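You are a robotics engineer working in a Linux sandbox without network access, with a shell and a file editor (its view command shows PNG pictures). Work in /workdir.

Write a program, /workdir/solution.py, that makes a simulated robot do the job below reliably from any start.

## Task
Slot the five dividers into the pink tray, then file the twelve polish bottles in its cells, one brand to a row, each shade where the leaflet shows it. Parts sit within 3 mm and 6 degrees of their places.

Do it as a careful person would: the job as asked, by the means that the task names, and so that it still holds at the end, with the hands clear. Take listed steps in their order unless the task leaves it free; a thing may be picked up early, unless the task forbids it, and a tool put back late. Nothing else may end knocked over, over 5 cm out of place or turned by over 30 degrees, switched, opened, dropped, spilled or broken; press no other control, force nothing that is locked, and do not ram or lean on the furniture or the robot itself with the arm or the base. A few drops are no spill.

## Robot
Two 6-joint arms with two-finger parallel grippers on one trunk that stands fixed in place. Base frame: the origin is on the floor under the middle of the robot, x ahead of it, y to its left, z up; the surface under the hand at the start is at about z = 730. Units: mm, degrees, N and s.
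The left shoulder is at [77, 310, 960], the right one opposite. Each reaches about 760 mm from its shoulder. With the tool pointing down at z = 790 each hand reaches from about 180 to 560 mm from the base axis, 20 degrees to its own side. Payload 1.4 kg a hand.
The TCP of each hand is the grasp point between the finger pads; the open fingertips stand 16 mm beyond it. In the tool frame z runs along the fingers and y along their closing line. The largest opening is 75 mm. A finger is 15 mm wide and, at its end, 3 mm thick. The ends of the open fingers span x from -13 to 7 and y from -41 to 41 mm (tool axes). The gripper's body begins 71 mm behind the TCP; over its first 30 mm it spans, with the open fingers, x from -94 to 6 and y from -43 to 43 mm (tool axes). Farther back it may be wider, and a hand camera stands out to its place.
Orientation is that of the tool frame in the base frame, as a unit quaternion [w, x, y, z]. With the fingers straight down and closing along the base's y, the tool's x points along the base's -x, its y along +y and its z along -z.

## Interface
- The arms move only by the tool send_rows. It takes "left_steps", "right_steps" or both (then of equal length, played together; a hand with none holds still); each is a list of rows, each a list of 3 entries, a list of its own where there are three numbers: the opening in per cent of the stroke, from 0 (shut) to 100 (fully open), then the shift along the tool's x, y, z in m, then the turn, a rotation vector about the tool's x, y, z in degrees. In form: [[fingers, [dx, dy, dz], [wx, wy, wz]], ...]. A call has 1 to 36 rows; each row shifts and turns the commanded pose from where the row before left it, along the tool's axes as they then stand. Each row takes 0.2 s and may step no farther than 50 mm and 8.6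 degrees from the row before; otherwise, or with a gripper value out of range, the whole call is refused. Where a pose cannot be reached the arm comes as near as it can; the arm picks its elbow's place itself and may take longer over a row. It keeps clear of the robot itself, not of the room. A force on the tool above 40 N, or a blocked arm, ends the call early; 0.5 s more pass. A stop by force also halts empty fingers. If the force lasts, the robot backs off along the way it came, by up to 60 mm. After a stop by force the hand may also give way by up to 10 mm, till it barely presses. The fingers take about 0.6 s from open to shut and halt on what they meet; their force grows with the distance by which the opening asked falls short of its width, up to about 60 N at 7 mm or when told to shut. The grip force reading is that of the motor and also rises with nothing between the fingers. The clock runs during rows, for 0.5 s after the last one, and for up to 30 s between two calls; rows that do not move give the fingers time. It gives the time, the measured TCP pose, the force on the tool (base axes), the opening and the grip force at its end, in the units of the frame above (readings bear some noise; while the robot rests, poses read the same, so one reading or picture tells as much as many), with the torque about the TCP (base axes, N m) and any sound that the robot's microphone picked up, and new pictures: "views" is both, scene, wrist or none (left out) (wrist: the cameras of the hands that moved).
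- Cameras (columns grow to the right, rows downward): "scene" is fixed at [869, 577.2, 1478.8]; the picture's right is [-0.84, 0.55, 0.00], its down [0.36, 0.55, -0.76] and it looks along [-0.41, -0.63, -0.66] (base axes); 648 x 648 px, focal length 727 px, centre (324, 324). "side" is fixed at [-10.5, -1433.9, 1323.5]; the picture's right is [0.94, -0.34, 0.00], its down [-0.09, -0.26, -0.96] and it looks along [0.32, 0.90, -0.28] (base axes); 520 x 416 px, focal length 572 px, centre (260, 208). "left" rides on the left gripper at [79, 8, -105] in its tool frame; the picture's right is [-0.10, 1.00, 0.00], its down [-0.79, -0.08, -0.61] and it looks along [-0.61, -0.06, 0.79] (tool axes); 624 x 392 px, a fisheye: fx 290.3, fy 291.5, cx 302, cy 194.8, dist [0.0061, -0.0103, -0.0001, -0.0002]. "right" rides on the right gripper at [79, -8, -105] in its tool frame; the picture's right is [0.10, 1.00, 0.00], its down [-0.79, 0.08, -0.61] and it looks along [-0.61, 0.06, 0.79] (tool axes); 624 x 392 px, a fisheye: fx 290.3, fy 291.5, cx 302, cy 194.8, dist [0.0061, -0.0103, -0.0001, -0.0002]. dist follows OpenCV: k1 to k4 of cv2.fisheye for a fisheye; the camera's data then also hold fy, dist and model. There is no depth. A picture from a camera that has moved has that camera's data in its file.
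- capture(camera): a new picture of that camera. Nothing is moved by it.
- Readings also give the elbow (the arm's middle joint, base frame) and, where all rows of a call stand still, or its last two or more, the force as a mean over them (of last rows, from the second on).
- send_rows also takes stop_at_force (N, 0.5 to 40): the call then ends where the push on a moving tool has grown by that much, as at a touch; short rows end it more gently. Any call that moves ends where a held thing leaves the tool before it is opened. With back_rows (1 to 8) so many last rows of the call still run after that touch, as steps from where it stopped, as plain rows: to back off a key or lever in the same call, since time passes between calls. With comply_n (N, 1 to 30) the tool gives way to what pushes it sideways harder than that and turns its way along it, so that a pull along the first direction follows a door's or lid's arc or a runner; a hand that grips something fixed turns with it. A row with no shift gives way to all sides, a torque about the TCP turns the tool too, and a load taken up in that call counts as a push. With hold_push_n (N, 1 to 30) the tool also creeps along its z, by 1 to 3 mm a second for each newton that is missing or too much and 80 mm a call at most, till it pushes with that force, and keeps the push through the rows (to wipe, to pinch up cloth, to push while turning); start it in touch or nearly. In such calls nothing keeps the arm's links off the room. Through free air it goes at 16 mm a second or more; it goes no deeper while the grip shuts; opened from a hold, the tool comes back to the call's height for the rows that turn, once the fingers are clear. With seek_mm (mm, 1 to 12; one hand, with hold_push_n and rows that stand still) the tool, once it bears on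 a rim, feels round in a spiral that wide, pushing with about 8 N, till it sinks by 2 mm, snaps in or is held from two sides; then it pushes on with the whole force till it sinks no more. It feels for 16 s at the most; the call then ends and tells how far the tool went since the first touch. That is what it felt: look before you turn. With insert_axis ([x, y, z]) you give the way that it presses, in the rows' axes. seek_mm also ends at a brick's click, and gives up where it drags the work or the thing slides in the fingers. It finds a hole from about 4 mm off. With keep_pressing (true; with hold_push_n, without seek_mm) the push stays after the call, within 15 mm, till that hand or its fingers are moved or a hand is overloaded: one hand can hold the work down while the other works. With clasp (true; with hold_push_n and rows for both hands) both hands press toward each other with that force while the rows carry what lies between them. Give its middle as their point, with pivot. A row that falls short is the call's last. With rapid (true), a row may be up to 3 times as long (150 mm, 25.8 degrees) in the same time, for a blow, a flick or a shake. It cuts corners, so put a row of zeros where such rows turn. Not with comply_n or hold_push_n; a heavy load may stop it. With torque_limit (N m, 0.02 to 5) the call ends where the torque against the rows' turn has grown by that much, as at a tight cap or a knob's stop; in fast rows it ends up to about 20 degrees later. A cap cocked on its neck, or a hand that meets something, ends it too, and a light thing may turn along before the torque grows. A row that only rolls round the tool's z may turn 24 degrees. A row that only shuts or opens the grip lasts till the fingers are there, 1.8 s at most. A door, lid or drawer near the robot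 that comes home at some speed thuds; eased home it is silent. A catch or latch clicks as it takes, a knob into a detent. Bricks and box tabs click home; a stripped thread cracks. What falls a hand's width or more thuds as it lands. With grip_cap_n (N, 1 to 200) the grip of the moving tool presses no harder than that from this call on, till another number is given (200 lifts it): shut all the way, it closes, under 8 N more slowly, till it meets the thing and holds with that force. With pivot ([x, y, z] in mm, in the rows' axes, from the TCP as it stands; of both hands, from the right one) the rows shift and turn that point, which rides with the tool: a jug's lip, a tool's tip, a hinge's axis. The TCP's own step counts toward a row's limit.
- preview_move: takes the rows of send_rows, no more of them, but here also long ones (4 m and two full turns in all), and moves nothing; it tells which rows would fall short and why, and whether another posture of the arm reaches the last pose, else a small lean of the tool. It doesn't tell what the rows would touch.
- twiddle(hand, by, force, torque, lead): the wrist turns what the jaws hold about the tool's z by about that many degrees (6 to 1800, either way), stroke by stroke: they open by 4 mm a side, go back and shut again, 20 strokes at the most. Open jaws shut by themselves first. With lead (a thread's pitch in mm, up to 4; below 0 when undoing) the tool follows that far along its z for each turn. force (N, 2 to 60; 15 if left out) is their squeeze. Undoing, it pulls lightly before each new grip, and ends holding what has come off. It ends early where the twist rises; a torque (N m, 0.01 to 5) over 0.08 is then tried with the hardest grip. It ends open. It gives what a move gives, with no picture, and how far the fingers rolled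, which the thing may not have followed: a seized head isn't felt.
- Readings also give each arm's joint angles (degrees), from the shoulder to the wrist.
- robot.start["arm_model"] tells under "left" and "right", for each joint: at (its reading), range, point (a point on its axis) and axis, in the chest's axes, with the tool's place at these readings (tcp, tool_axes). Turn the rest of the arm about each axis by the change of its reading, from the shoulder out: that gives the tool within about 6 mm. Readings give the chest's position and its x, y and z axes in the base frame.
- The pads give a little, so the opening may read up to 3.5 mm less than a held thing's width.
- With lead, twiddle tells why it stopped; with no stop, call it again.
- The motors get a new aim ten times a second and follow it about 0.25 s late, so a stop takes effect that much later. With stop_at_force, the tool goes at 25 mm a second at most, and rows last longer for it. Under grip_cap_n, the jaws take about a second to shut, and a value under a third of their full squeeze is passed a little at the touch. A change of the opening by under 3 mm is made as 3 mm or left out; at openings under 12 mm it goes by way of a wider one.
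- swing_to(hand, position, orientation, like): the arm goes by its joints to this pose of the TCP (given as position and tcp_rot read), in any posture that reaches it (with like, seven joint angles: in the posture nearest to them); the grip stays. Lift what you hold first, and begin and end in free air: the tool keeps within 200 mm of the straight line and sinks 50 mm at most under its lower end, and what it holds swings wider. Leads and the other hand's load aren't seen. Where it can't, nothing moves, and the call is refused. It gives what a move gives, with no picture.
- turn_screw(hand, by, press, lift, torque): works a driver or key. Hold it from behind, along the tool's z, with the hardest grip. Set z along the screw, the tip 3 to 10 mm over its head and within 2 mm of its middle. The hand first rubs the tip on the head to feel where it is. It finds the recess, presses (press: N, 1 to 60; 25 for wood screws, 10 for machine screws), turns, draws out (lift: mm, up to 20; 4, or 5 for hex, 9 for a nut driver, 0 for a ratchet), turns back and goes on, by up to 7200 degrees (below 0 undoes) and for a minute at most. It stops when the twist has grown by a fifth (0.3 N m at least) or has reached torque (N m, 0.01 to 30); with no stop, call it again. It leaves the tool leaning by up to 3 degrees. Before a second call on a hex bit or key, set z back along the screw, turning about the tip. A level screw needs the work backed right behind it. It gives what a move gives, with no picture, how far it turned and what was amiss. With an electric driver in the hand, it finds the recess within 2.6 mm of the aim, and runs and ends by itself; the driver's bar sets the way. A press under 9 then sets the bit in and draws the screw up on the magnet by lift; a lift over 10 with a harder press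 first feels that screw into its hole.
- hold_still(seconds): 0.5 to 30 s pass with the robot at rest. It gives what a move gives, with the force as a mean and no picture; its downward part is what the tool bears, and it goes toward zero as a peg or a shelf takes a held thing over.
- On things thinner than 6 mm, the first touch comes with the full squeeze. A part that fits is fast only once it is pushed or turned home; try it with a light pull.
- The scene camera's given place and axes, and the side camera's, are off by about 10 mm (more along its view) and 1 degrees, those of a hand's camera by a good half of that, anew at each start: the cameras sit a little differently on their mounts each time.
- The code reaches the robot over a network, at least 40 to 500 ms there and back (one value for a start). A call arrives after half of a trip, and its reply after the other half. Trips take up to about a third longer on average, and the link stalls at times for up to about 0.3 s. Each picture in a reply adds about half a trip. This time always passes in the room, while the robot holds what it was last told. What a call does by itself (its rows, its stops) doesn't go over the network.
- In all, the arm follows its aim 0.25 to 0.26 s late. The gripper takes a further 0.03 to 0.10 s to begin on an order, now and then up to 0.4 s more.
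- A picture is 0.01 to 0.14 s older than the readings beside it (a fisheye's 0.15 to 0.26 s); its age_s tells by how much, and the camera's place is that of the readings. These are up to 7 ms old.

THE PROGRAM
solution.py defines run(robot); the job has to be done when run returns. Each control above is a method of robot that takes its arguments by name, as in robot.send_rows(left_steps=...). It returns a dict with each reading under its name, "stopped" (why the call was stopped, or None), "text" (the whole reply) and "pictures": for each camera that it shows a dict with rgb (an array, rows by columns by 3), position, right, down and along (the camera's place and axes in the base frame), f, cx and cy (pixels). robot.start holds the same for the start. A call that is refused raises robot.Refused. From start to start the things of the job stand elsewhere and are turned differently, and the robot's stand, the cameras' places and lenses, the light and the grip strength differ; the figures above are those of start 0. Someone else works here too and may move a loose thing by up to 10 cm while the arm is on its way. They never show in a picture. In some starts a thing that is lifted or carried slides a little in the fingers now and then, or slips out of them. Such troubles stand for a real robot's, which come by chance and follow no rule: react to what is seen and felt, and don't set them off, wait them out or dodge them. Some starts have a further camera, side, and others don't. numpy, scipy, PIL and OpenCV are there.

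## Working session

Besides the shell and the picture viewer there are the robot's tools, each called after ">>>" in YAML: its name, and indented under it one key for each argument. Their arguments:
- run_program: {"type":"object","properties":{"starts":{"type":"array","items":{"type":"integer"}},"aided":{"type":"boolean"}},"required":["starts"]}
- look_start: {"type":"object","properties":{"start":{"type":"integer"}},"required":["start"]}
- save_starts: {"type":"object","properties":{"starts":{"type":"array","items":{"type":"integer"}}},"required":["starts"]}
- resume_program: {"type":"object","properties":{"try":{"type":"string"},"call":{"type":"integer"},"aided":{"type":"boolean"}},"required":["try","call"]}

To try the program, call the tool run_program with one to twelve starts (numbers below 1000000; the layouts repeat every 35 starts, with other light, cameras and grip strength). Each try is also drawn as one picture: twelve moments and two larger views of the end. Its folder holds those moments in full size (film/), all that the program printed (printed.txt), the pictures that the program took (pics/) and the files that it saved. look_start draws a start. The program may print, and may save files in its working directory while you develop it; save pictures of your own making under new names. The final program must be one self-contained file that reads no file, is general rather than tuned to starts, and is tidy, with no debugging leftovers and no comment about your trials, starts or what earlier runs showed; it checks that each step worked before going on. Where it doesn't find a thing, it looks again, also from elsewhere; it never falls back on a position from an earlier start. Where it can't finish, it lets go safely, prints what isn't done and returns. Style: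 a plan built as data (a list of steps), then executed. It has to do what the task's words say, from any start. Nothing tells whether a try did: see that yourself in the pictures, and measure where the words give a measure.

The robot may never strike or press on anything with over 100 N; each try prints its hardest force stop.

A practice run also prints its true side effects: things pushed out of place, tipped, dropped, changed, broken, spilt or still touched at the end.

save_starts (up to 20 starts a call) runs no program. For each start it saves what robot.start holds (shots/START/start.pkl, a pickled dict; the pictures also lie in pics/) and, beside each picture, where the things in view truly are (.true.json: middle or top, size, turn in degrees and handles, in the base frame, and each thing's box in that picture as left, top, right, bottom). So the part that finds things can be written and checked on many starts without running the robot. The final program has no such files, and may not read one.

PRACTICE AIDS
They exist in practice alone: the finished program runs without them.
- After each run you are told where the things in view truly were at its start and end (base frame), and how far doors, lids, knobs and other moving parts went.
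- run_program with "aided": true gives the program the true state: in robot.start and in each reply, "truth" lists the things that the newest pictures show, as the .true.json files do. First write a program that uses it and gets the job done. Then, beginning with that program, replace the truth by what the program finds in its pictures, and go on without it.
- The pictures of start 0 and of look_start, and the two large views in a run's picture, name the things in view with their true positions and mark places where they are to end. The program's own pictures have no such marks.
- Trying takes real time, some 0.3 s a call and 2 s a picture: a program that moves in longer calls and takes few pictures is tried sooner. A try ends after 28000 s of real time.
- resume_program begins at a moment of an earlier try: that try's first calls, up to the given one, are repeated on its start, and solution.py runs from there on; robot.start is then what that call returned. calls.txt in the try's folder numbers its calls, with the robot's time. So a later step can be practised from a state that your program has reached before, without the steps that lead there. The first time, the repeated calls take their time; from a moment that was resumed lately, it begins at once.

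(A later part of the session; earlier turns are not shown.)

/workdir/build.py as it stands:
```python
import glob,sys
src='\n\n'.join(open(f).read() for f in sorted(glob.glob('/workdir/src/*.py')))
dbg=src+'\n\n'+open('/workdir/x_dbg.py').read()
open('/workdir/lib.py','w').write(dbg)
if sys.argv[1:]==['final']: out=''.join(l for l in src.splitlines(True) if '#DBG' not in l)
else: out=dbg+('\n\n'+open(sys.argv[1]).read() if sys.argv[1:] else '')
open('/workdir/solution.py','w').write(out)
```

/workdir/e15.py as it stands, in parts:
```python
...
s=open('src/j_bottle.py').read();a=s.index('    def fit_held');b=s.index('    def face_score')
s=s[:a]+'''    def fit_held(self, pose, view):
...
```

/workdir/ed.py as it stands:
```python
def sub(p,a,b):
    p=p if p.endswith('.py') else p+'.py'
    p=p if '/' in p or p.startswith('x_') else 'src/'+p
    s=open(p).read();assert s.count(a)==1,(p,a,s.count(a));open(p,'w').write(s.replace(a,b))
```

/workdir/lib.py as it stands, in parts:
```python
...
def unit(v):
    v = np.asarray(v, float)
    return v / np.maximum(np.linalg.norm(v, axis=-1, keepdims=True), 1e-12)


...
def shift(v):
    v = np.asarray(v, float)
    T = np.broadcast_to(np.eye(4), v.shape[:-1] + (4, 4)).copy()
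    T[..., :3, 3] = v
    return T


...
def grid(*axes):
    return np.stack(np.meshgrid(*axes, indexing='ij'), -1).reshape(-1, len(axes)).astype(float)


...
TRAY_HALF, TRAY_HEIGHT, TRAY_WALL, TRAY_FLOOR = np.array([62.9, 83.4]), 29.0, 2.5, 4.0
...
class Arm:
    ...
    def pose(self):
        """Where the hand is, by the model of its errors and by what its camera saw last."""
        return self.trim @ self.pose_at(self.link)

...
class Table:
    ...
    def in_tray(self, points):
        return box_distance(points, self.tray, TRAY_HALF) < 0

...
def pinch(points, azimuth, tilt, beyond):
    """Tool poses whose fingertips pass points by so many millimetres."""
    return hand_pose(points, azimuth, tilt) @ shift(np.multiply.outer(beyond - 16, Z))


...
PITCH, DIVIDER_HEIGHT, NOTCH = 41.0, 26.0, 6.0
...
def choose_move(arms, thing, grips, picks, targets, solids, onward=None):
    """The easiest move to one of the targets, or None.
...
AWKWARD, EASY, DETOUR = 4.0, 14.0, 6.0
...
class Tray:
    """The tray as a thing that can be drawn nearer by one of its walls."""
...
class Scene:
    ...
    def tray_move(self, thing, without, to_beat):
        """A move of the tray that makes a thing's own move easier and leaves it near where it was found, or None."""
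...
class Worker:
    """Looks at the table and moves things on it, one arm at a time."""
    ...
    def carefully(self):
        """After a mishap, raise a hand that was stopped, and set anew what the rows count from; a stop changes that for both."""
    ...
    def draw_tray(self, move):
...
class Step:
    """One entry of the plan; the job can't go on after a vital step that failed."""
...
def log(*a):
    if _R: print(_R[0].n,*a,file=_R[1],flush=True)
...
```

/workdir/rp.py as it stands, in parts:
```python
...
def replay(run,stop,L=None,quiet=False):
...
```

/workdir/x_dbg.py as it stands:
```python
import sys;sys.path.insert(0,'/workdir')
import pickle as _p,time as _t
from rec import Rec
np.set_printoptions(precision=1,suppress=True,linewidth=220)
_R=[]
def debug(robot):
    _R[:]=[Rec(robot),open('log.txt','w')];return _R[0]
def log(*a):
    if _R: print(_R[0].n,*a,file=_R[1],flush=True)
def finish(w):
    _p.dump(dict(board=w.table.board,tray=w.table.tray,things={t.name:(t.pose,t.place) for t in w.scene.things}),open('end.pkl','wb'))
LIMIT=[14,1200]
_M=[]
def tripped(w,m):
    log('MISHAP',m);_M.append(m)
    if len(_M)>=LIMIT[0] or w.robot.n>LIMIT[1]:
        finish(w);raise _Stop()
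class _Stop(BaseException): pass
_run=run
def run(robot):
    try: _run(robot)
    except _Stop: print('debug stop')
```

```bash
cd /workdir; cat src/h_things.py rp.py; grep MOVE runs/035_start356/log.txt | cut -c1-150
```

```text
# ------------------------------------------------------------------ things

PRESS, MOST_SLIDE = 3.0, 14.0


def is_upright(pose):
    return pose[2, 2] > np.cos(np.radians(20))


@dataclass
class Grips:
    """Ways to hold a thing: the tool's poses in its frame as the fingers shut and once they hold it, the width
    between the fingers then, and how much wider they come to it."""
    taking: np.ndarray
    holding: np.ndarray
    width: np.ndarray
    cost: np.ndarray
    play: np.ndarray = 13.0

    @property
    def opening(self):
        return self.width + self.play

    def __getitem__(self, which):
        numbers = np.broadcast_arrays(self.width, self.cost, self.play)
        return Grips(self.taking[which], self.holding[which], *(values[which] for values in numbers))


def pinch(points, azimuth, tilt, beyond):
    """Tool poses whose fingertips pass points by so many millimetres."""
    return hand_pose(points, azimuth, tilt) @ shift(np.multiply.outer(beyond - 16, Z))


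@dataclass
class Stage:
    """A part of a held thing's way down: poses to pass through, how near the last it must get along its axes, and
    whether a picture has to show that."""
    poses: list
    tolerance: tuple = (14, 14, 14)
    seen: bool = True


@dataclass
class Sounding:
    """Poses that would press one end of a held thing by PRESS on something level, and the step that lowers this end by 1 mm."""
    poses: list
    end: int
    sag: np.ndarray


@dataclass
class Way:
    """A held thing's way down from over its place."""
    over: Stage
    stages: list
    soundings: list = ()


def way_down(place, tolerance):
    return Way(Stage([raised(place, 54)], (7, 7, 12)), [Stage([raised(place, 38), raised(place, 0.5)], tolerance)],
               [Sounding([raised(place, 38), raised(place, -PRESS)], 0, np.r_[-place[2, :3], 0, 0, 0])])


@dataclass(eq=False)
class Thing:
    """A divider or a bottle. Its frame has its origin under its middle and z up through it.

    It keeps the views that show it best, the poses at which it was looked for in vain, and those of the hands that had it.
    How a bottle's flat faces are turned can be seen only outside the tray; a fall or a knock makes that unknown again."""
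    name: str
    shape: object
    pose: np.ndarray = None
    place: np.ndarray = None
    views: list = field(default_factory=list)
    missed: list = field(default_factory=list)
    tried: list = field(default_factory=list)
    examined: bool = False
    faces_seen: bool = False

    def restart(self, pose):
        """Take the thing to be near a pose, and forget what was seen of it."""
        self.pose, self.views, self.examined, self.faces_seen = pose, [], False, False

    @property
    def middle(self):
        return apply(self.pose, self.shape.middle)

    @property
    def solids(self):
        return [solid.placed(self.pose) for solid in self.shape.solids]


def closest(views, point, count=6):
    """The views that show a point largest."""
    return sorted((view for view in views if view.shows(view.project(point))), key=lambda view: -view.scale_at(point))[:count]


def best_fit(fits):
    return max(fits, key=lambda fit: fit[1].share)


def refine(shape, pose, views, deviations, reaches, about=None):
    """Fit a shape's pose to its edges in the views, searching so many millimetres wide in turn.

    The deviations tell how far it may be off, along and about the axes of a frame (its own, if none is given).
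    Returns the pose and how well it matches."""
    about = pose if about is None else about
    if not views:
        return pose, Match(0, 0)
    within, x = inverse(about) @ pose, np.zeros(6)

    def moved(x):
        return about @ nudged(np.eye(4), x) @ within

    for reach in reaches:
        guess = moved(x)
        matches = [(view, *shape.match_edges(view, guess, reach * view.scale_at(guess[:3, 3]))) for view in views]

        def residuals(x):
            trial = moved(x)
            return np.concatenate([((view.project(apply(trial, points)) - pixels) * normals).sum(1)
                                   for view, points, pixels, normals, _ in matches])

        x, _, left = solve(residuals, x, loose(deviations), max(0.5, reach / 3), noise=max(1.0, reach / 2), rounds=2)
    return moved(x), Match((np.abs(left) < 1.2).sum(), sum(match[-1] for match in matches))
"""replay a recorded run through the current lib; returns the worker at call n"""
import os;os.environ.setdefault('OMP_NUM_THREADS','1');os.environ.setdefault('OPENBLAS_NUM_THREADS','1')
import sys,numpy as np
from rec import calls
class End(BaseException): pass
class Fake:
    class Refused(Exception): pass
    def __init__(s,path,stop):
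        s.it=calls(path);s.start=next(s.it)[2];s.n=0;s.stop=stop;s.last=s.start
    def __getattr__(s,name):
        def call(**kw):
            if s.n>=s.stop: raise End(name,kw)
            try: nm,k,r=next(s.it)
            except StopIteration: raise End(name,kw)
            if nm!=name: print('DIVERGED at',s.n+1,nm,name);raise End(name,kw)
            s.n+=1;s.last=r;s.kw=k
            return r
        return call
def replay(run,stop,L=None,quiet=False):
    if L is None: import lib as L
    f=Fake(f'/workdir/runs/{run}/calls.pkl',stop);keep=[]
    init=L.Worker.__init__
    def grab(s,r): init(s,r);keep.append(s)
    L.Worker.__init__=grab;L.debug=lambda r:r;L.finish=lambda w:None
    L.log=(lambda *a:None) if quiet else (lambda *a:print(f.n,*a))
    frames=[]
    try: L.run(f)
    except End:
        tb=sys.exc_info()[2]
        while tb: frames.append(tb.tb_frame);tb=tb.tb_next
    L.Worker.__init__=init
    w=keep[0];w.frames={fr.f_code.co_name:dict(fr.f_locals) for fr in frames}
    return w
def own(run):
    """the library as that run had it"""
    import importlib.util as u
    s=u.spec_from_file_location('own',f'/workdir/runs/{run}/solution.py');m=u.module_from_spec(s);sys.modules['own']=m;s.loader.exec_module(m);return m
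28 MOVE tray left 2.8 grip [-45.2  82.2  32.1] [ 0.4  0.  -0.9] to [552.8  67.5 736. ] [0. 0. 1.]
39 MOVE long divider 1 left 8.2 grip [49.8 -0.  27.2] [-0.4  0.  -0.9] to [574.9  73.7 740. ] [0. 0. 1.]
58 MOVE long divider 2 left 5.5 grip [25.1 -0.  27.5] [-0.3  0.  -0.9] to [538.   61.4 740. ] [0. 0. 1.]
75 MOVE tray left 2.4 grip [-44.4  82.2  32.4] [ 0.3  0.  -0.9] to [552.8  67.5 736. ] [0. 0. 1.]
84 MOVE short divider 1 left 5.7 grip [ 5.3 -0.  27.2] [-0.4  0.  -0.9] to [554.3  67.5 740. ] [0. 0. 1.]
111 MOVE short divider 2 left 5.2 grip [ 5.3 -0.  27.2] [-0.4  0.  -0.9] to [553. 109. 740.] [0. 0. 1.]
125 MOVE short divider 3 right 7.3 grip [-6.   0.  26.8] [ 0.5  0.  -0.9] to [552.   27.5 740. ] [0. 0. 1.]
180 MOVE purple left 2.9 grip [-3.6  0.6 75.4] [ 0.7 -0.1 -0.7] to [560. 263. 736.] [0. 0. 1.]
194 MOVE black left 23.1 grip [-13.2  -1.8   5.8] [0.6 0.1 0.8] to [386.  -95.8 749. ] [ 0.5 -0.9  0. ]
214 MOVE black right 5.3 grip [-7.8  0.  55.1] [ 0.9 -0.  -0.5] to [ 482. -157.  736.] [0. 0. 1.]
241 MOVE red right 2.2 grip [-1.4  2.5 72.1] [ 0.3 -0.5 -0.8] to [534. -67. 736.] [0. 0. 1.]
260 MOVE brown right 3.2 grip [-4.  0. 63.] [ 0.8  0.  -0.6] to [430. 143. 736.] [0. 0. 1.]
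273 MOVE yellow right 24.6 grip [-14.   -1.9   6.4] [0.6 0.1 0.8] to [386.  -95.8 749. ] [ 0.5 -0.9  0. ]
292 MOVE white right 2.4 grip [-1.6  2.8 75.8] [ 0.3 -0.6 -0.8] to [ 638. -187.  736.] [0. 0. 1.]
306 MOVE yellow right 3.7 grip [-7.8  0.  64.5] [ 0.9  0.  -0.5] to [430. 263. 736.] [0. 0. 1.]
329 MOVE blue left 3.1 grip [-3.8  1.4 71. ] [ 0.8 -0.3 -0.6] to [592.2   5.8 740. ] [0. 0. 1.]
357 MOVE pink right 4.1 grip [-4.  0. 71.] [ 0.8  0.  -0.6] to [590.2  46.3 740. ] [0. 0. 1.]
391 MOVE grey left 3.2 grip [-3.2  0.6 71.8] [ 0.6 -0.1 -0.8] to [588.5  86.1 740. ] [0. 0. 1.]
420 MOVE red left 4.9 grip [ 3.9  0.7 71. ] [-0.8 -0.1 -0.6] to [589.3 128.3 740. ] [0. 0. 1.]
436 MOVE green right 2.1 grip [-1.  -2.7 76.1] [ 0.2  0.5 -0.8] to [550.    6.3 740. ] [0. 0. 1.]
451 MOVE purple left 2.9 grip [-1.6 -2.8 75.8] [ 0.3  0.6 -0.8] to [546.9  48.3 740. ] [0. 0. 1.]
469 MOVE white right 4.2 grip [-3.9  0.7 75. ] [ 0.8 -0.1 -0.6] to [548.3  85.7 740. ] [0. 0. 1.]
486 MOVE orange left 2.2 grip [-2.3  0.4 76.4] [ 0.5 -0.1 -0.9] to [547.3 130.6 740. ] [0. 0. 1.]
508 MOVE black right 1.6 grip [-0.4  2.3 64.4] [ 0.1 -0.5 -0.9] to [509.    4.8 740. ] [0. 0. 1.]
533 MOVE black right 2.8 grip [-3.2  0.6 63.8] [ 0.6 -0.1 -0.8] to [508.1   4.  740. ] [0. 0. 1.]
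560 MOVE brown left 2.4 grip [ 0.4  2.3 64.4] [-0.1 -0.5 -0.9] to [506.8  47.1 740. ] [0. 0. 1.]
581 MOVE teal left 1.9 grip [-1.7  0.3 64.7] [ 0.3 -0.1 -0.9] to [507.   85.7 740. ] [0. 0. 1.]
602 MOVE yellow left 1.7 grip [ 0.3  1.7 64.7] [-0.1 -0.3 -0.9] to [507.  127.5 740. ] [0. 0. 1.]
```

```bash
cd /workdir; export OMP_NUM_THREADS=1 OPENBLAS_NUM_THREADS=1; cat > e23.py <<'E'
from ed import sub
sub('n_scene','''        x, side, tilt = grid([-PITCH, 0], [-1, 1], np.arange(0, 46, 5)).T
        poses = pinch(np.c_[x, side * (TRAY_HALF[1] - TRAY_WALL / 2), 0 * x] + (TRAY_HEIGHT - 6) * Z, 0, tilt, 6)
''','''        x, aside, side, tilt = grid([-PITCH, 0], [0, -4], [-1, 1], np.arange(0, 46, 5)).T
        poses = pinch(np.c_[x + aside, side * (TRAY_HALF[1] - TRAY_WALL / 2), 0 * x] + (TRAY_HEIGHT - 6) * Z, 0, tilt, 6)
''')
sub('n_scene','''    def loose_bottles(self):
''','''    def contents(self):
        return [thing for thing in self.things if thing.pose is not None and self.table.in_tray(thing.middle)]

    def loose_bottles(self):
''')
sub('n_scene','''    def tray_move(self, thing, without, to_beat):
        """A move of the tray that makes a thing's own move easier and leaves it near where it was found, or None."""
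        inside = [other for other in self.things if other.pose is not None and self.table.in_tray(other.middle)]
        solids, options = self.solids(self.tray, *inside, *without), []
''','''    def tray_move(self, target, without=()):
        """A move that slides the tray to a pose, or None."""
        grips, picks = self.picks(self.tray, self.solids(self.tray, *without))
        return choose_move(self.arms, self.tray, grips, picks, target[None], self.solids(self.tray, *self.contents(), *without))

    def homeward_move(self):
        """A move that takes the tray back a little where it has crept too far from where it was found, or None."""
        stray = (self.tray.pose - self.home)[:3, 3]
        if np.linalg.norm(stray) > FARTHEST_PULL:
            return self.tray_move(shift((FARTHEST_PULL - 5) * unit(stray) - stray) @ self.tray.pose)
        return None

    def helping_move(self, thing, without, to_beat):
        """A move of the tray that makes a thing's own move easier and leaves it near where it was found, or None."""
        inside = self.contents()
        solids, options = self.solids(self.tray, *inside, *without), []
''')
sub('n_scene','grid([0, 25, 42], [0','grid([0, 25, FARTHEST_PULL], [0')
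sub('n_scene','''        return choose_move(self.arms, self.tray, *self.picks(self.tray, solids), target[None], solids)

    def clearing''','''        return self.tray_move(target, without)

    def clearing''')
sub('n_scene','self.tray_move(thing, others, move.cost','self.helping_move(thing, others, move.cost')
sub('n_scene','AWKWARD, EASY, DETOUR = 4.0, 14.0, 6.0\n','AWKWARD, EASY, DETOUR = 4.0, 14.0, 6.0\nFARTHEST_PULL = 42.0\n')
sub('o_worker','''    def stand_up(self, things):
''','''    def ease_tray_back(self, _):
        for _ in range(3):
            move = self.scene.homeward_move()
            if move is None:
                return True
            log('MOVE tray back',move.arm.name,'%.1f'%move.cost,move.grip.holding[:3,3],move.target[:3,3]) #DBG
            with self.carefully():
                self.draw_tray(move)
        return False

    def stand_up(self, things):
''')
sub('o_worker','''            Step(Worker.check, dividers, vital=True),
''','''            Step(Worker.ease_tray_back, []),
            Step(Worker.check, dividers, vital=True),
''')
E
python3 e23.py && python3 build.py; grep -n "CHECK\|MOVE tray" runs/035_start3{50,51,56,80}/log.txt | cut -c1-110
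cat > t142.py <<'E'
import sys,rp,lib,numpy as np,time
run,n=sys.argv[1],int(sys.argv[2])
L=rp.own(run);w=rp.replay(run,n,L,True);s=w.scene
s.__class__=lib.Scene;s.tray.shape=lib.Tray()
print(run,n,'stray',(s.tray.pose-s.home)[:3,3],[t.name for t in s.contents()])
for nm,m in (('back',s.homeward_move()),('any',s.tray_move(lib.shift([5,0,0])@s.tray.pose))):
    print(nm,m and (m.arm.name,round(m.cost,1),m.grip.holding[:3,3],m.grip.holding[:3,2],m.target[:3,3]-s.tray.pose[:3,3]))
g,p=s.picks(s.tray,s.solids(s.tray));print(p.min(0).reshape(8,10))
E
(python3 t142.py 035_start356 140 & python3 t142.py 035_start356 75; wait)
```

```text
runs/035_start350/log.txt:18:28 MOVE tray right 2.3 grip [-44.4 -82.2  32.4] [ 0.3  0.  -0.9] to [504.6 -13.6 
runs/035_start350/log.txt:127:142 CHECK [] [True, True, True, True] [0.1 0.4 0.3 0.4 0.6]
runs/035_start350/log.txt:403:428 CHECK [] [True, True, True, True] [0.9 1.6 0.7 0.5 1.7 1.  1.9 0.7 0.9 1.3 1
runs/035_start351/log.txt:31:43 MOVE tray right 2.4 grip [-44.4 -82.2  32.4] [ 0.3  0.  -0.9] to [524.8 -11.7 
runs/035_start351/log.txt:77:94 MOVE tray right 2.0 grip [-43.6 -82.2  32.7] [ 0.3  0.  -1. ] to [524.8 -11.7 
runs/035_start351/log.txt:139:164 CHECK [] [True, True, True, True] [0.3 0.3 0.2 0.3 0.3]
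runs/035_start351/log.txt:521:583 CHECK [] [True, True, True, True] [0.4 0.3 0.3 0.7 0.5 1.3 0.8 0.8 0.6 0.7 1
runs/035_start356/log.txt:18:28 MOVE tray left 2.8 grip [-45.2  82.2  32.1] [ 0.4  0.  -0.9] to [552.8  67.5 7
runs/035_start356/log.txt:61:75 MOVE tray left 2.4 grip [-44.4  82.2  32.4] [ 0.3  0.  -0.9] to [552.8  67.5 7
runs/035_start356/log.txt:149:172 CHECK [] [True, True, True, True] [0.3 0.1 0.2 0.2 0.5]
runs/035_start356/log.txt:573:629 CHECK [] [True, True, True, True] [1.  1.8 1.8 1.4 1.3 0.5 1.5 0.9 1.7 1.4 0
runs/035_start380/log.txt:18:28 MOVE tray left 2.0 grip [-43.6  82.2  32.7] [ 0.3  0.  -1. ] to [520.9  39.3 7
runs/035_start380/log.txt:115:127 CHECK [] [True, True, True, True] [0.4 0.2 0.5 0.6 0.6]
runs/035_start380/log.txt:519:568 CHECK ['brown', 'yellow'] [True, True, True, True] [1.5 1.9 1.1 1.3 0.6 0.7 
runs/035_start380/log.txt:577:626 CHECK ['brown'] [True, True, True, True] [1.6 1.9 1.2 1.3 0.6 0.6 1.1 1.  2.
runs/035_start380/log.txt:608:655 CHECK [] [True, True, True, True] [1.6 1.9 1.2 1.3 0.6 0.6 1.  1.  0.9 1.4 1
035_start356 75 stray [-38.1   2.3   0. ] ['long divider 1', 'long divider 2']
back None
any ('left', np.float64(2.7), array([-49.2,  82.2,  32.1]), array([ 0.4,  0. , -0.9]), array([5., 0., 0.]))
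[[inf inf inf inf 5.  3.5 3.3 3.3 3.4 4.2]
 [inf 5.9 4.2 3.4 2.9 2.9 3.1 3.2 3.4 3.7]
 [inf inf inf inf 3.9 2.9 2.7 2.8 3.  4.6]
 [5.  3.4 2.7 2.4 2.3 2.3 2.5 2.8 3.  3.4]
 [inf inf inf inf inf inf 5.5 5.2 6.  7.4]
 [inf inf 6.5 4.6 3.8 3.6 4.2 5.  6.  7.4]
 [inf inf inf inf inf inf 6.4 6.9 8.5 inf]
 [inf inf 4.6 4.  4.2 4.5 5.3 6.7 8.6 inf]]
035_start356 140 stray [-42.8   1.4   0. ] ['long divider 1', 'long divider 2', 'short divider 1', 'short divider 2']
back ('right', np.float64(3.1), array([-50. , -82.2,  31.7]), array([ 0.5,  0. , -0.9]), array([ 5.8, -0.2,  0. ]))
any ('right', np.float64(3.0), array([-50. , -82.2,  31.7]), array([ 0.5,  0. , -0.9]), array([5., 0., 0.]))
[[inf inf inf 4.8 3.4 3.1 3.1 3.2 3.3 3.6]
 [inf 8.  5.3 4.2 3.8 3.7 3.8 3.9 4.1 4.3]
 [inf inf inf 3.6 2.7 2.5 2.6 2.8 3.  3.3]
 [inf 5.2 3.7 3.2 3.1 3.1 3.3 3.5 3.7 4. ]
 [inf inf inf inf inf 4.3 4.2 4.8 5.8 7.3]
 [inf inf inf 7.1 5.9 5.8 5.9 6.3 7.  8.2]
 [inf inf inf inf 7.6 5.3 5.4 6.5 8.3 inf]
 [inf inf inf 6.2 6.1 6.4 6.9 7.9 9.5 inf]]
```

```bash
cd /workdir; export OMP_NUM_THREADS=1 OPENBLAS_NUM_THREADS=1; ./lg 035_start380 490 656 | grep -v " look " | cut -c1-190; grep -n "tolerance" src/j_bottle.py src/i_divider.py
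```

```text
493 recognise black [-0.7 -0.5 0 0 0 0] 0.69 81
494 take black miss [0 -0.9 0.1 0.2 -0.1 0.1] q [10.5 30.4 108.4 18.4 83.5 -15.3]
495 width 16.3/17.0
498 held [0.1 -0.2 0.8 0 0 0] 0.54 62 w 16.3
498 over [-1 1.1 -1.4 -0.9 1.2 -1.4]
500 held [0 0 0 0 0 0] 0.00 0 w 16.3
500 down 1 [-0.9 -0.1 0.5 -0.8 -0.1 0.5] felt [-1 -0.3 -0.1]
503 recognise black [-1.2 0.2 -1 -0.1 0 0] 0.68 63
503 DONE is_seated black [1.7 0]
511 recognise teal [-1 -0.2 0 0 0 0] 0.61 251
511 faces teal 7.5 weight 13.0 3
511 MOVE teal left 1.3 grip [-1.7 0 64.7] [0.3 0 -0.9] to [474.8 57.1 740] [0 0 1]
515 recognise teal [-0.5 0.2 0 0 0 0] 0.61 82
516 take teal miss [-1.3 0.5 -0.3 -0.1 -0.1 0] q [5.1 31.8 106.2 21.4 96.4 8.3]
517 width 16.3/17.0
520 held [0.2 0.1 -0.2 0 0 0] 0.46 62 w 16.3
520 over [-0.7 2.2 -1.2 -0.8 2.2 -1.2]
522 held [0 0 0 0 0 0] 0.00 0 w 16.3
522 down 1 [1.1 -1 -0.1 1.1 -1 -0.1] felt [0.8 -0.9 -0.4]
525 held [0 0 0 0 0 0] 0.00 0 w 16.3
525 down 1 [0.9 -0.5 0.8 0.8 -0.5 0.8] felt [0.4 -0.7 0.9]
528 recognise teal [0.2 0 -1.3 0.1 0.1 0] 0.60 63
528 DONE is_seated teal [1.2 0.1]
536 recognise yellow [0 -0.3 0 0 0 0] 0.47 265
536 faces yellow 41.0 weight 12.8 3
536 MOVE yellow right 2.9 grip [-3.3 0 63.8] [0.7 0 -0.8] to [474.3 99.3 740] [0 0 1]
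540 recognise yellow [0.5 -1 0 0 0 0] 0.61 90
541 take yellow miss [0.2 1.2 -0.2 -0.3 0.1 0.2] q [2.4 45.6 87.8 8.7 66.4 -27.5]
542 width 16.6/17.0
545 held [1.3 -0.1 1.7 0 0.1 0] 0.72 62 w 16.6
545 over [-0.3 1.4 -0.8 -0.2 1.5 -0.8]
547 held [0 0 0 0 0 0] 0.00 0 w 16.6
547 down 1 [0.7 2 0.2 0.6 1.9 0.2] felt [0.4 -0.5 0]
550 held [0 0 0 0 0 0] 0.00 0 w 16.6
550 down 1 [0.5 -1.9 -0.2 0.4 -1.9 -0.2] felt [-0.3 0.3 -0.4]
553 held [0 0 0 0 0 0] 0.00 0 w 16.6
553 down 1 [0 0.5 -0.3 0 0.5 -0.3] felt [-0.4 0.2 -0.2]
556 recognise yellow [0.9 0 -0.2 0 0.1 0] 0.42 68
556 DONE is_seated yellow [1.1 0.1]
568 recognise pink [0.3 -0.2 0 0 0 0] 0.78 284
568 recognise blue [-0.1 -0.5 0 0 0 0] 0.79 246
568 recognise grey [0.3 0.2 0 0 0 0] 0.83 284
568 recognise red [-0.2 0.3 0 0 0 0] 0.77 233
568 recognise purple [-0.1 -0.1 0 0 0 0] 0.71 232
568 recognise green [0.2 0.2 0 0 0 0] 0.64 212
568 recognise white [-0.3 0 0 0 0 0] 0.37 236
568 recognise orange [0 0.2 0 0 0 0] 0.72 211
568 recognise brown [0.6 -0.1 0 0 0 0] 0.74 192
568 recognise black [0.4 0.1 0 0 0 0] 0.75 164
568 recognise teal [0.1 -0.2 0 0 0 0] 0.86 191
568 recognise yellow [0.9 -4.7 0 0 0 0] 0.75 157
568 CHECK ['brown', 'yellow'] [True, True, True, True] [1.5 1.9 1.1 1.3 0.6 0.7 1.1 1 2.1 1.5 1.4 4.6]
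574 recognise brown [-0.4 -0.1 0 0 0 0] 0.79 186
574 DONE is_seated brown [1.7 0.2]
580 recognise yellow [-0.6 -0.5 0 0 0 0] 0.68 186
580 MOVE yellow left 1.9 grip [-0.3 1.7 64.7] [0.1 -0.3 -0.9] to [476 205 736] [0 0 1]
583 recognise yellow [0.4 0.9 0 0 0 0] 0.45 61
584 take yellow miss [-1.3 0 -0.5 -0.1 -0.1 0.2] q [26.9 43.2 84.7 38 75.7 -54.5]
585 width 16.3/17.0
588 held [0.2 0 -1.3 0 0.1 0] 0.54 64 w 16.3
588 over [0.6 -1.1 1.2 0.4 -1.1 1.2]
590 held [0 0 0 0 0 0] 0.00 0 w 16.3
590 down 1 [0.7 -0.7 0.8 0.7 -0.7 0.8] felt [0.8 -0.6 0.4]
593 recognise yellow [0.6 -0.5 -1.3 -0.1 0 0] 0.61 82
599 recognise yellow [-0.2 0.3 0 0 0 0] 0.73 252
599 faces yellow 30.6 weight 6.5 3
599 MOVE yellow left 1.2 grip [-1.7 0 64.7] [0.3 0 -0.9] to [474.1 99.2 740] [0 0 1]
603 recognise yellow [0.2 0.4 0 0 0 0] 0.73 82
604 take yellow miss [-0.7 -0.9 -0.4 0.1 -0.1 -0.1] q [16.9 36 98.5 30.3 106 42]
605 width 16.3/17.0
608 held [0.3 0.2 -1 0 0.1 0] 0.58 61 w 16.3
608 over [3.2 -1.2 0.5 3 -1 0.5]
610 held [0 0 0 0 0 0] 0.00 0 w 16.3
610 down 1 [1 -0.4 0.4 0.9 -0.4 0.4] felt [0.2 -0.5 -0.1]
613 recognise yellow [0.1 0.5 -0.9 0 0.3 0] 0.55 63
613 DONE is_seated yellow [1.1 0]
626 recognise pink [0 -0.1 0 0 0 0] 0.77 286
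626 recognise blue [0 0 0 0 0 0] 0.80 235
626 recognise grey [0.1 0 0 0 0 0] 0.84 283
626 recognise red [0.1 0.1 0 0 0 0] 0.76 248
626 recognise purple [0.1 0 0 0 0 0] 0.69 236
626 recognise green [0.1 0 0 0 0 0] 0.66 201
626 recognise white [0.2 0.1 0 0 0 0] 0.37 238
626 recognise orange [0.1 0.1 0 0 0 0] 0.69 220
626 recognise brown [0.4 0.1 0 0 0 0] 0.74 191
626 recognise black [0 0 0 0 0 0] 0.72 160
626 recognise teal [0.1 0 0 0 0 0] 0.86 189
626 recognise yellow [0.6 0 0 0 0 0] 0.75 161
626 CHECK ['brown'] [True, True, True, True] [1.6 1.9 1.2 1.3 0.6 0.6 1.1 1 2.1 1.5 1.4 1.7]
626 MOVE brown left 4.1 grip [0 -2.3 64.4] [0 0.5 -0.9] to [475.6 18.3 740] [0 0 1]
632 recognise brown [-0.2 0 0 0 0 0] 0.42 43
633 take brown miss [-0.8 0 -0.6 0.1 -0.1 -0.1] q [32.5 49 75.1 38.2 67.9 -57.2]
634 width 16.3/17.0
637 held [-0.9 -0.1 -0.6 0 0 0] 0.45 65 w 16.3
637 over [-0.9 3.4 0.2 -0.9 3.3 0.2]
639 held [0 0 0 0 0 0] 0.00 0 w 16.3
639 down 1 [-0.4 0.5 -0.7 -0.3 0.4 -0.7] felt [0 0.5 -0.2]
642 recognise brown [-0.2 0.4 0.2 -0.2 0.2 0] 0.44 68
642 DONE is_seated brown [0.8 0.2]
655 recognise pink [0 0 0 0 0 0] 0.72 285
655 recognise blue [0 0 0 0 0 0] 0.81 241
655 recognise grey [0 0 0 0 0 0] 0.79 284
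655 recognise red [0 0 0 0 0 0] 0.73 237
655 recognise purple [0 0 0 0 0 0] 0.70 235
655 recognise green [0 0 0 0 0 0] 0.64 215
655 recognise white [-0.2 -0.1 0 0 0 0] 0.36 238
655 recognise orange [0 0 0 0 0 0] 0.75 211
655 recognise brown [0.1 0 0 0 0 0] 0.74 193
655 recognise black [0.1 0 0 0 0 0] 0.74 160
655 recognise teal [0 0 0 0 0 0] 0.87 187
655 recognise yellow [0 0 0 0 0 0] 0.77 161
655 CHECK [] [True, True, True, True] [1.6 1.9 1.2 1.3 0.6 0.6 1 1 0.9 1.4 1.4 1.8]
src/j_bottle.py:20:def tone(colour, lights, wood=(0,), glare=(0,), tolerance=7.0):
src/j_bottle.py:25:    return np.float32(1 / (1 + apart / (2 * tolerance ** 2)) ** 2)
src/j_bottle.py:28:GROUND = np.max([tone(WOOD_COLOUR, (0.7, 0.85, 1, 1.15, 1.3), tolerance=4), tone(MAT_COLOUR, (0.7, 0.85, 1, 1.2), tolerance=3),
src/j_bottle.py:29:                 tone((235, 230, 225), (0.7, 0.85, 1, 1.1), tolerance=4), tone((235, 65, 155), (0.5, 0.7, 0.9, 1.1))], 0)
src/j_bottle.py:125:    ends, tolerance = grid([0], [0], [0, 25]), (2.0, 4)
src/i_divider.py:28:    turns, weight, tolerance = (0, 180), 0.0, (2.8, 4)
```

```bash
cd /workdir; export OMP_NUM_THREADS=1 OPENBLAS_NUM_THREADS=1; cat t135.py; python3 t135.py 035_start380 544 582 469 94 | cut -c1-200; sed -n 108,200p src/j_bottle.py
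```

```text
"""truth of things near a point over calls: RUN a b x y [radius]"""
import sys,pickle,numpy as np
H=pickle.load(open('cache/truth_%s.pkl'%sys.argv[1],'rb'));a,b=map(int,sys.argv[2:4]);p=np.array(sys.argv[4:6],float);r=float(sys.argv[6]) if len(sys.argv)>6 else 20;last=None
for n,T in H:
    if a<=n<=b:
        s=' | '.join('%s y%d t%d'%([int(c) for c in t['centre']],t['yaw'],t['tilt']) for t in T if 'bottle' in t['name'] and np.linalg.norm(np.array(t['centre'][:2])-p)<r)
        if s and s!=last: print(n,s);last=s
544 [470, 91, 829] y91 t0
546 [469, 91, 777] y91 t0
548 [470, 90, 828] y92 t0
549 [470, 88, 776] y91 t0
551 [470, 89, 827] y92 t0
552 [469, 90, 776] y92 t0
SILVER = Brand((31, 33, 80), (0, 180), 1, (8.1, 79.4), {
    'glass': hull_points([(0, 15.4), (2, 16.3), (20, 16), (32, 15.3), (39, 13.5), (43, 10)], 5, 0.93),
    'liquid': hull_points([(7.8, 10.5), (20, 13.1), (30, 14.1), (36, 13.7), (43.6, 9.3)], 2.65, 0.94),
    'collar': hull_points([(44.8, 10), (48.5, 10)]),
    'cap': hull_points([(48.5, 9), (79.3, 9)])}, {'collar': BLACK_TONE})
BLACK = Brand((29, 29, 84), range(0, 360, 15), 4, (7, 84), {
    'liquid': hull_points([(5.2, 10.5), (14, 10.9), (24, 10.5), (34, 10), (39.4, 6.3)]),
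    'collar': hull_points([(40, 8.7), (44, 8.7)]),
    'cap': hull_points([(44, 8.4), (83.5, 8.4)])}, {'collar': tone((50, 110, 110), (0.6, 1, 1.3)), 'cap': BLACK_TONE})
GOLD = Brand((26, 26, 72), range(0, 360, 90), 0, (7, 72), {
    'glass': hull_points([(0, 12.3), (2, 12.9), (33, 12.9), (36, 12), (38.5, 8)], 7),
    'liquid': hull_points([(7.6, 6.5), (20, 9.5), (28, 10.1), (32, 10.1), (36, 7)], 4),
    'cap': hull_points([(38.6, 8.5), (71.5, 8.5)])}, {'cap': tone((150, 95, 30), (0.6, 0.8, 1, 1.25, 1.5), glare=(0, 0.15))})


class Bottle:
    """One shade of a brand."""
    ends, tolerance = grid([0], [0], [0, 25]), (2.0, 4)

    def __init__(self, brand, colour):
        self.brand, self.printed = brand, perceived(0.8 * np.array(colour) + 15)
        self.tones = dict(brand.tones, liquid=tone(colour, (0.35, 0.5, 0.7), (0.03, 0.2), (0, 0.15)),
                          ring=tone(colour, (0.8, 1.05), glare=(0, 0.2, 0.4, 0.55)))
        like = np.array([self.tones.get(kind, np.full(len(PALETTE), 0.2)) for kind in ('liquid', 'cap', 'collar', 'ring')])
        self.odds = np.float32(like / (like + GROUND + 0.3))
        self.solids, self.turns, self.middle = brand.solids, brand.turns, brand.height / 2 * Z
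        self.axis = grid([0], [0], [0, brand.height])
        self.weight = brand.half.prod() / SILVER.half.prod()

    def grips(self, pose):
        return self.brand.standing_grips() if is_upright(pose) else self.brand.lying_grips()

    def way_in(self, place, grip):
        return way_down(place, (1.3, 1.3, 4))

    def way_down(self, place):
        return way_down(place, (8, 8, 4))

    def fit(self, pose, views, table, reaches=(5, 3, 2, 1.5)):
        """The pose that the edges show, and its match; a bottle stands or lies flat unless it is plainly propped up.

        A single view tells only where on the table it is."""
        ground, swing = table.footing(apply(pose, LIQUID_HEIGHT * Z)), 8 if len(views) > 1 else 0.1
        if is_upright(pose):
            rest = flat_pose(*pose[:2, 3], ground, bearing(pose[:3, 0]))
            about, flat, leaning = raised(rest, LIQUID_HEIGHT), (6, 6, 0.05, 0.02, 0.02, 0.02), (6, 6, swing / 3, swing, swing, 0.02)
        else:
            about = flat_pose(*pose[:2, 3], ground + self.brand.half[0], bearing(pose[:3, 2]))
            rest = about @ turn(1, 90 + self.brand.droop)
            flat, leaning = (6, 6, 0.05, 0.02, 0.02, swing), (6, 6, swing / 8, 0.02, swing, swing)
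        resting, rest_match = refine(self, rest, views, flat, reaches, about)
        if rest_match.share < 0.55:
            propped, match = refine(self, pose, views, leaning, reaches, about)
            rise = apply(propped, self.axis) - apply(resting, self.axis)
            if match.share > rest_match.share + 0.08 and max(np.linalg.norm(rise[1] - rise[0]) / 6, rise[:, 2].max() / 4) > 1:
                return propped, match
        return resting, rest_match

    def fit_closely(self, pose, views, table):
        """Like fit, for close views; where they fit badly the bottle may point any way, and they may be placed a little apart."""
        def agreed(guess):
            spots = np.array([self.fit(guess, [view], table, (9, 6, 4, 2.5, 1.5))[0][:3, 3] for view in views])
            shifted = [view.moved(shift(spots.mean(0) - spot)) for view, spot in zip(views, spots)]
            return self.fit(shift(spots.mean(0) - guess[:3, 3]) @ guess, shifted, table)

        plain = self.fit(pose, views, table)
        if plain[1].share > 0.4 or plain[1].expected < 25:
            return plain
        attitudes = np.array([np.eye(4), *turn(2, np.arange(0, 360, 15)) @ turn(1, 90)])
        guesses = shift(apply(pose, LIQUID_HEIGHT * Z)) @ attitudes @ shift(-LIQUID_HEIGHT * Z)
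        shifted = agreed(best_fit(map(agreed, guesses))[0])
        plain = best_fit([plain, self.fit(shifted[0], views, table)])
        return shifted if shifted[1].share > max(plain[1].share + 0.06, 0.3) else plain

    def fit_held(self, pose, view):
        """A held bottle's pose and its match; it is taken to have slid down only where that fits plainly better.

        Down among the dividers too little of it shows to tell."""
        if pose[2, 3] < BOARD_TOP + TRAY_HEIGHT:
            return pose, Match(0, 0)
        downward = view.tool @ turn(1, np.degrees(np.arctan2(-view.tool[2, 0], -view.tool[2, 2])))
        firm = refine(self, pose, [view], (1.8, 0.5, 1.2, 0.2, 0.3, 0.2), (4, 3, 2, 1.5, 1), downward)
        if firm[1].share > 0.5:
            return firm
        slid_down = best_fit(refine(self, raised(pose, -slide), [view], (0.4, 0.5, 3, 0.2, 0.3, 0.2), (5, 3, 2, 1.5, 1), downward)
                             for slide in (2, 8, 14, 20))
        return slid_down if slid_down[1].share > firm[1].share + 0.08 else firm

    def face_score(self, pose, view):
        """How plainly a view shows edges where those of the glass's foot and of the liquid would be."""
        outline = silhouettes(self.brand.parts, apply(inverse(pose), view.eye), 1.5)
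        outline = outline.only(np.isin(outline.kinds, ('glass', 'liquid')))
        lines = Profiles(view, outline.placed(pose), 0)
```

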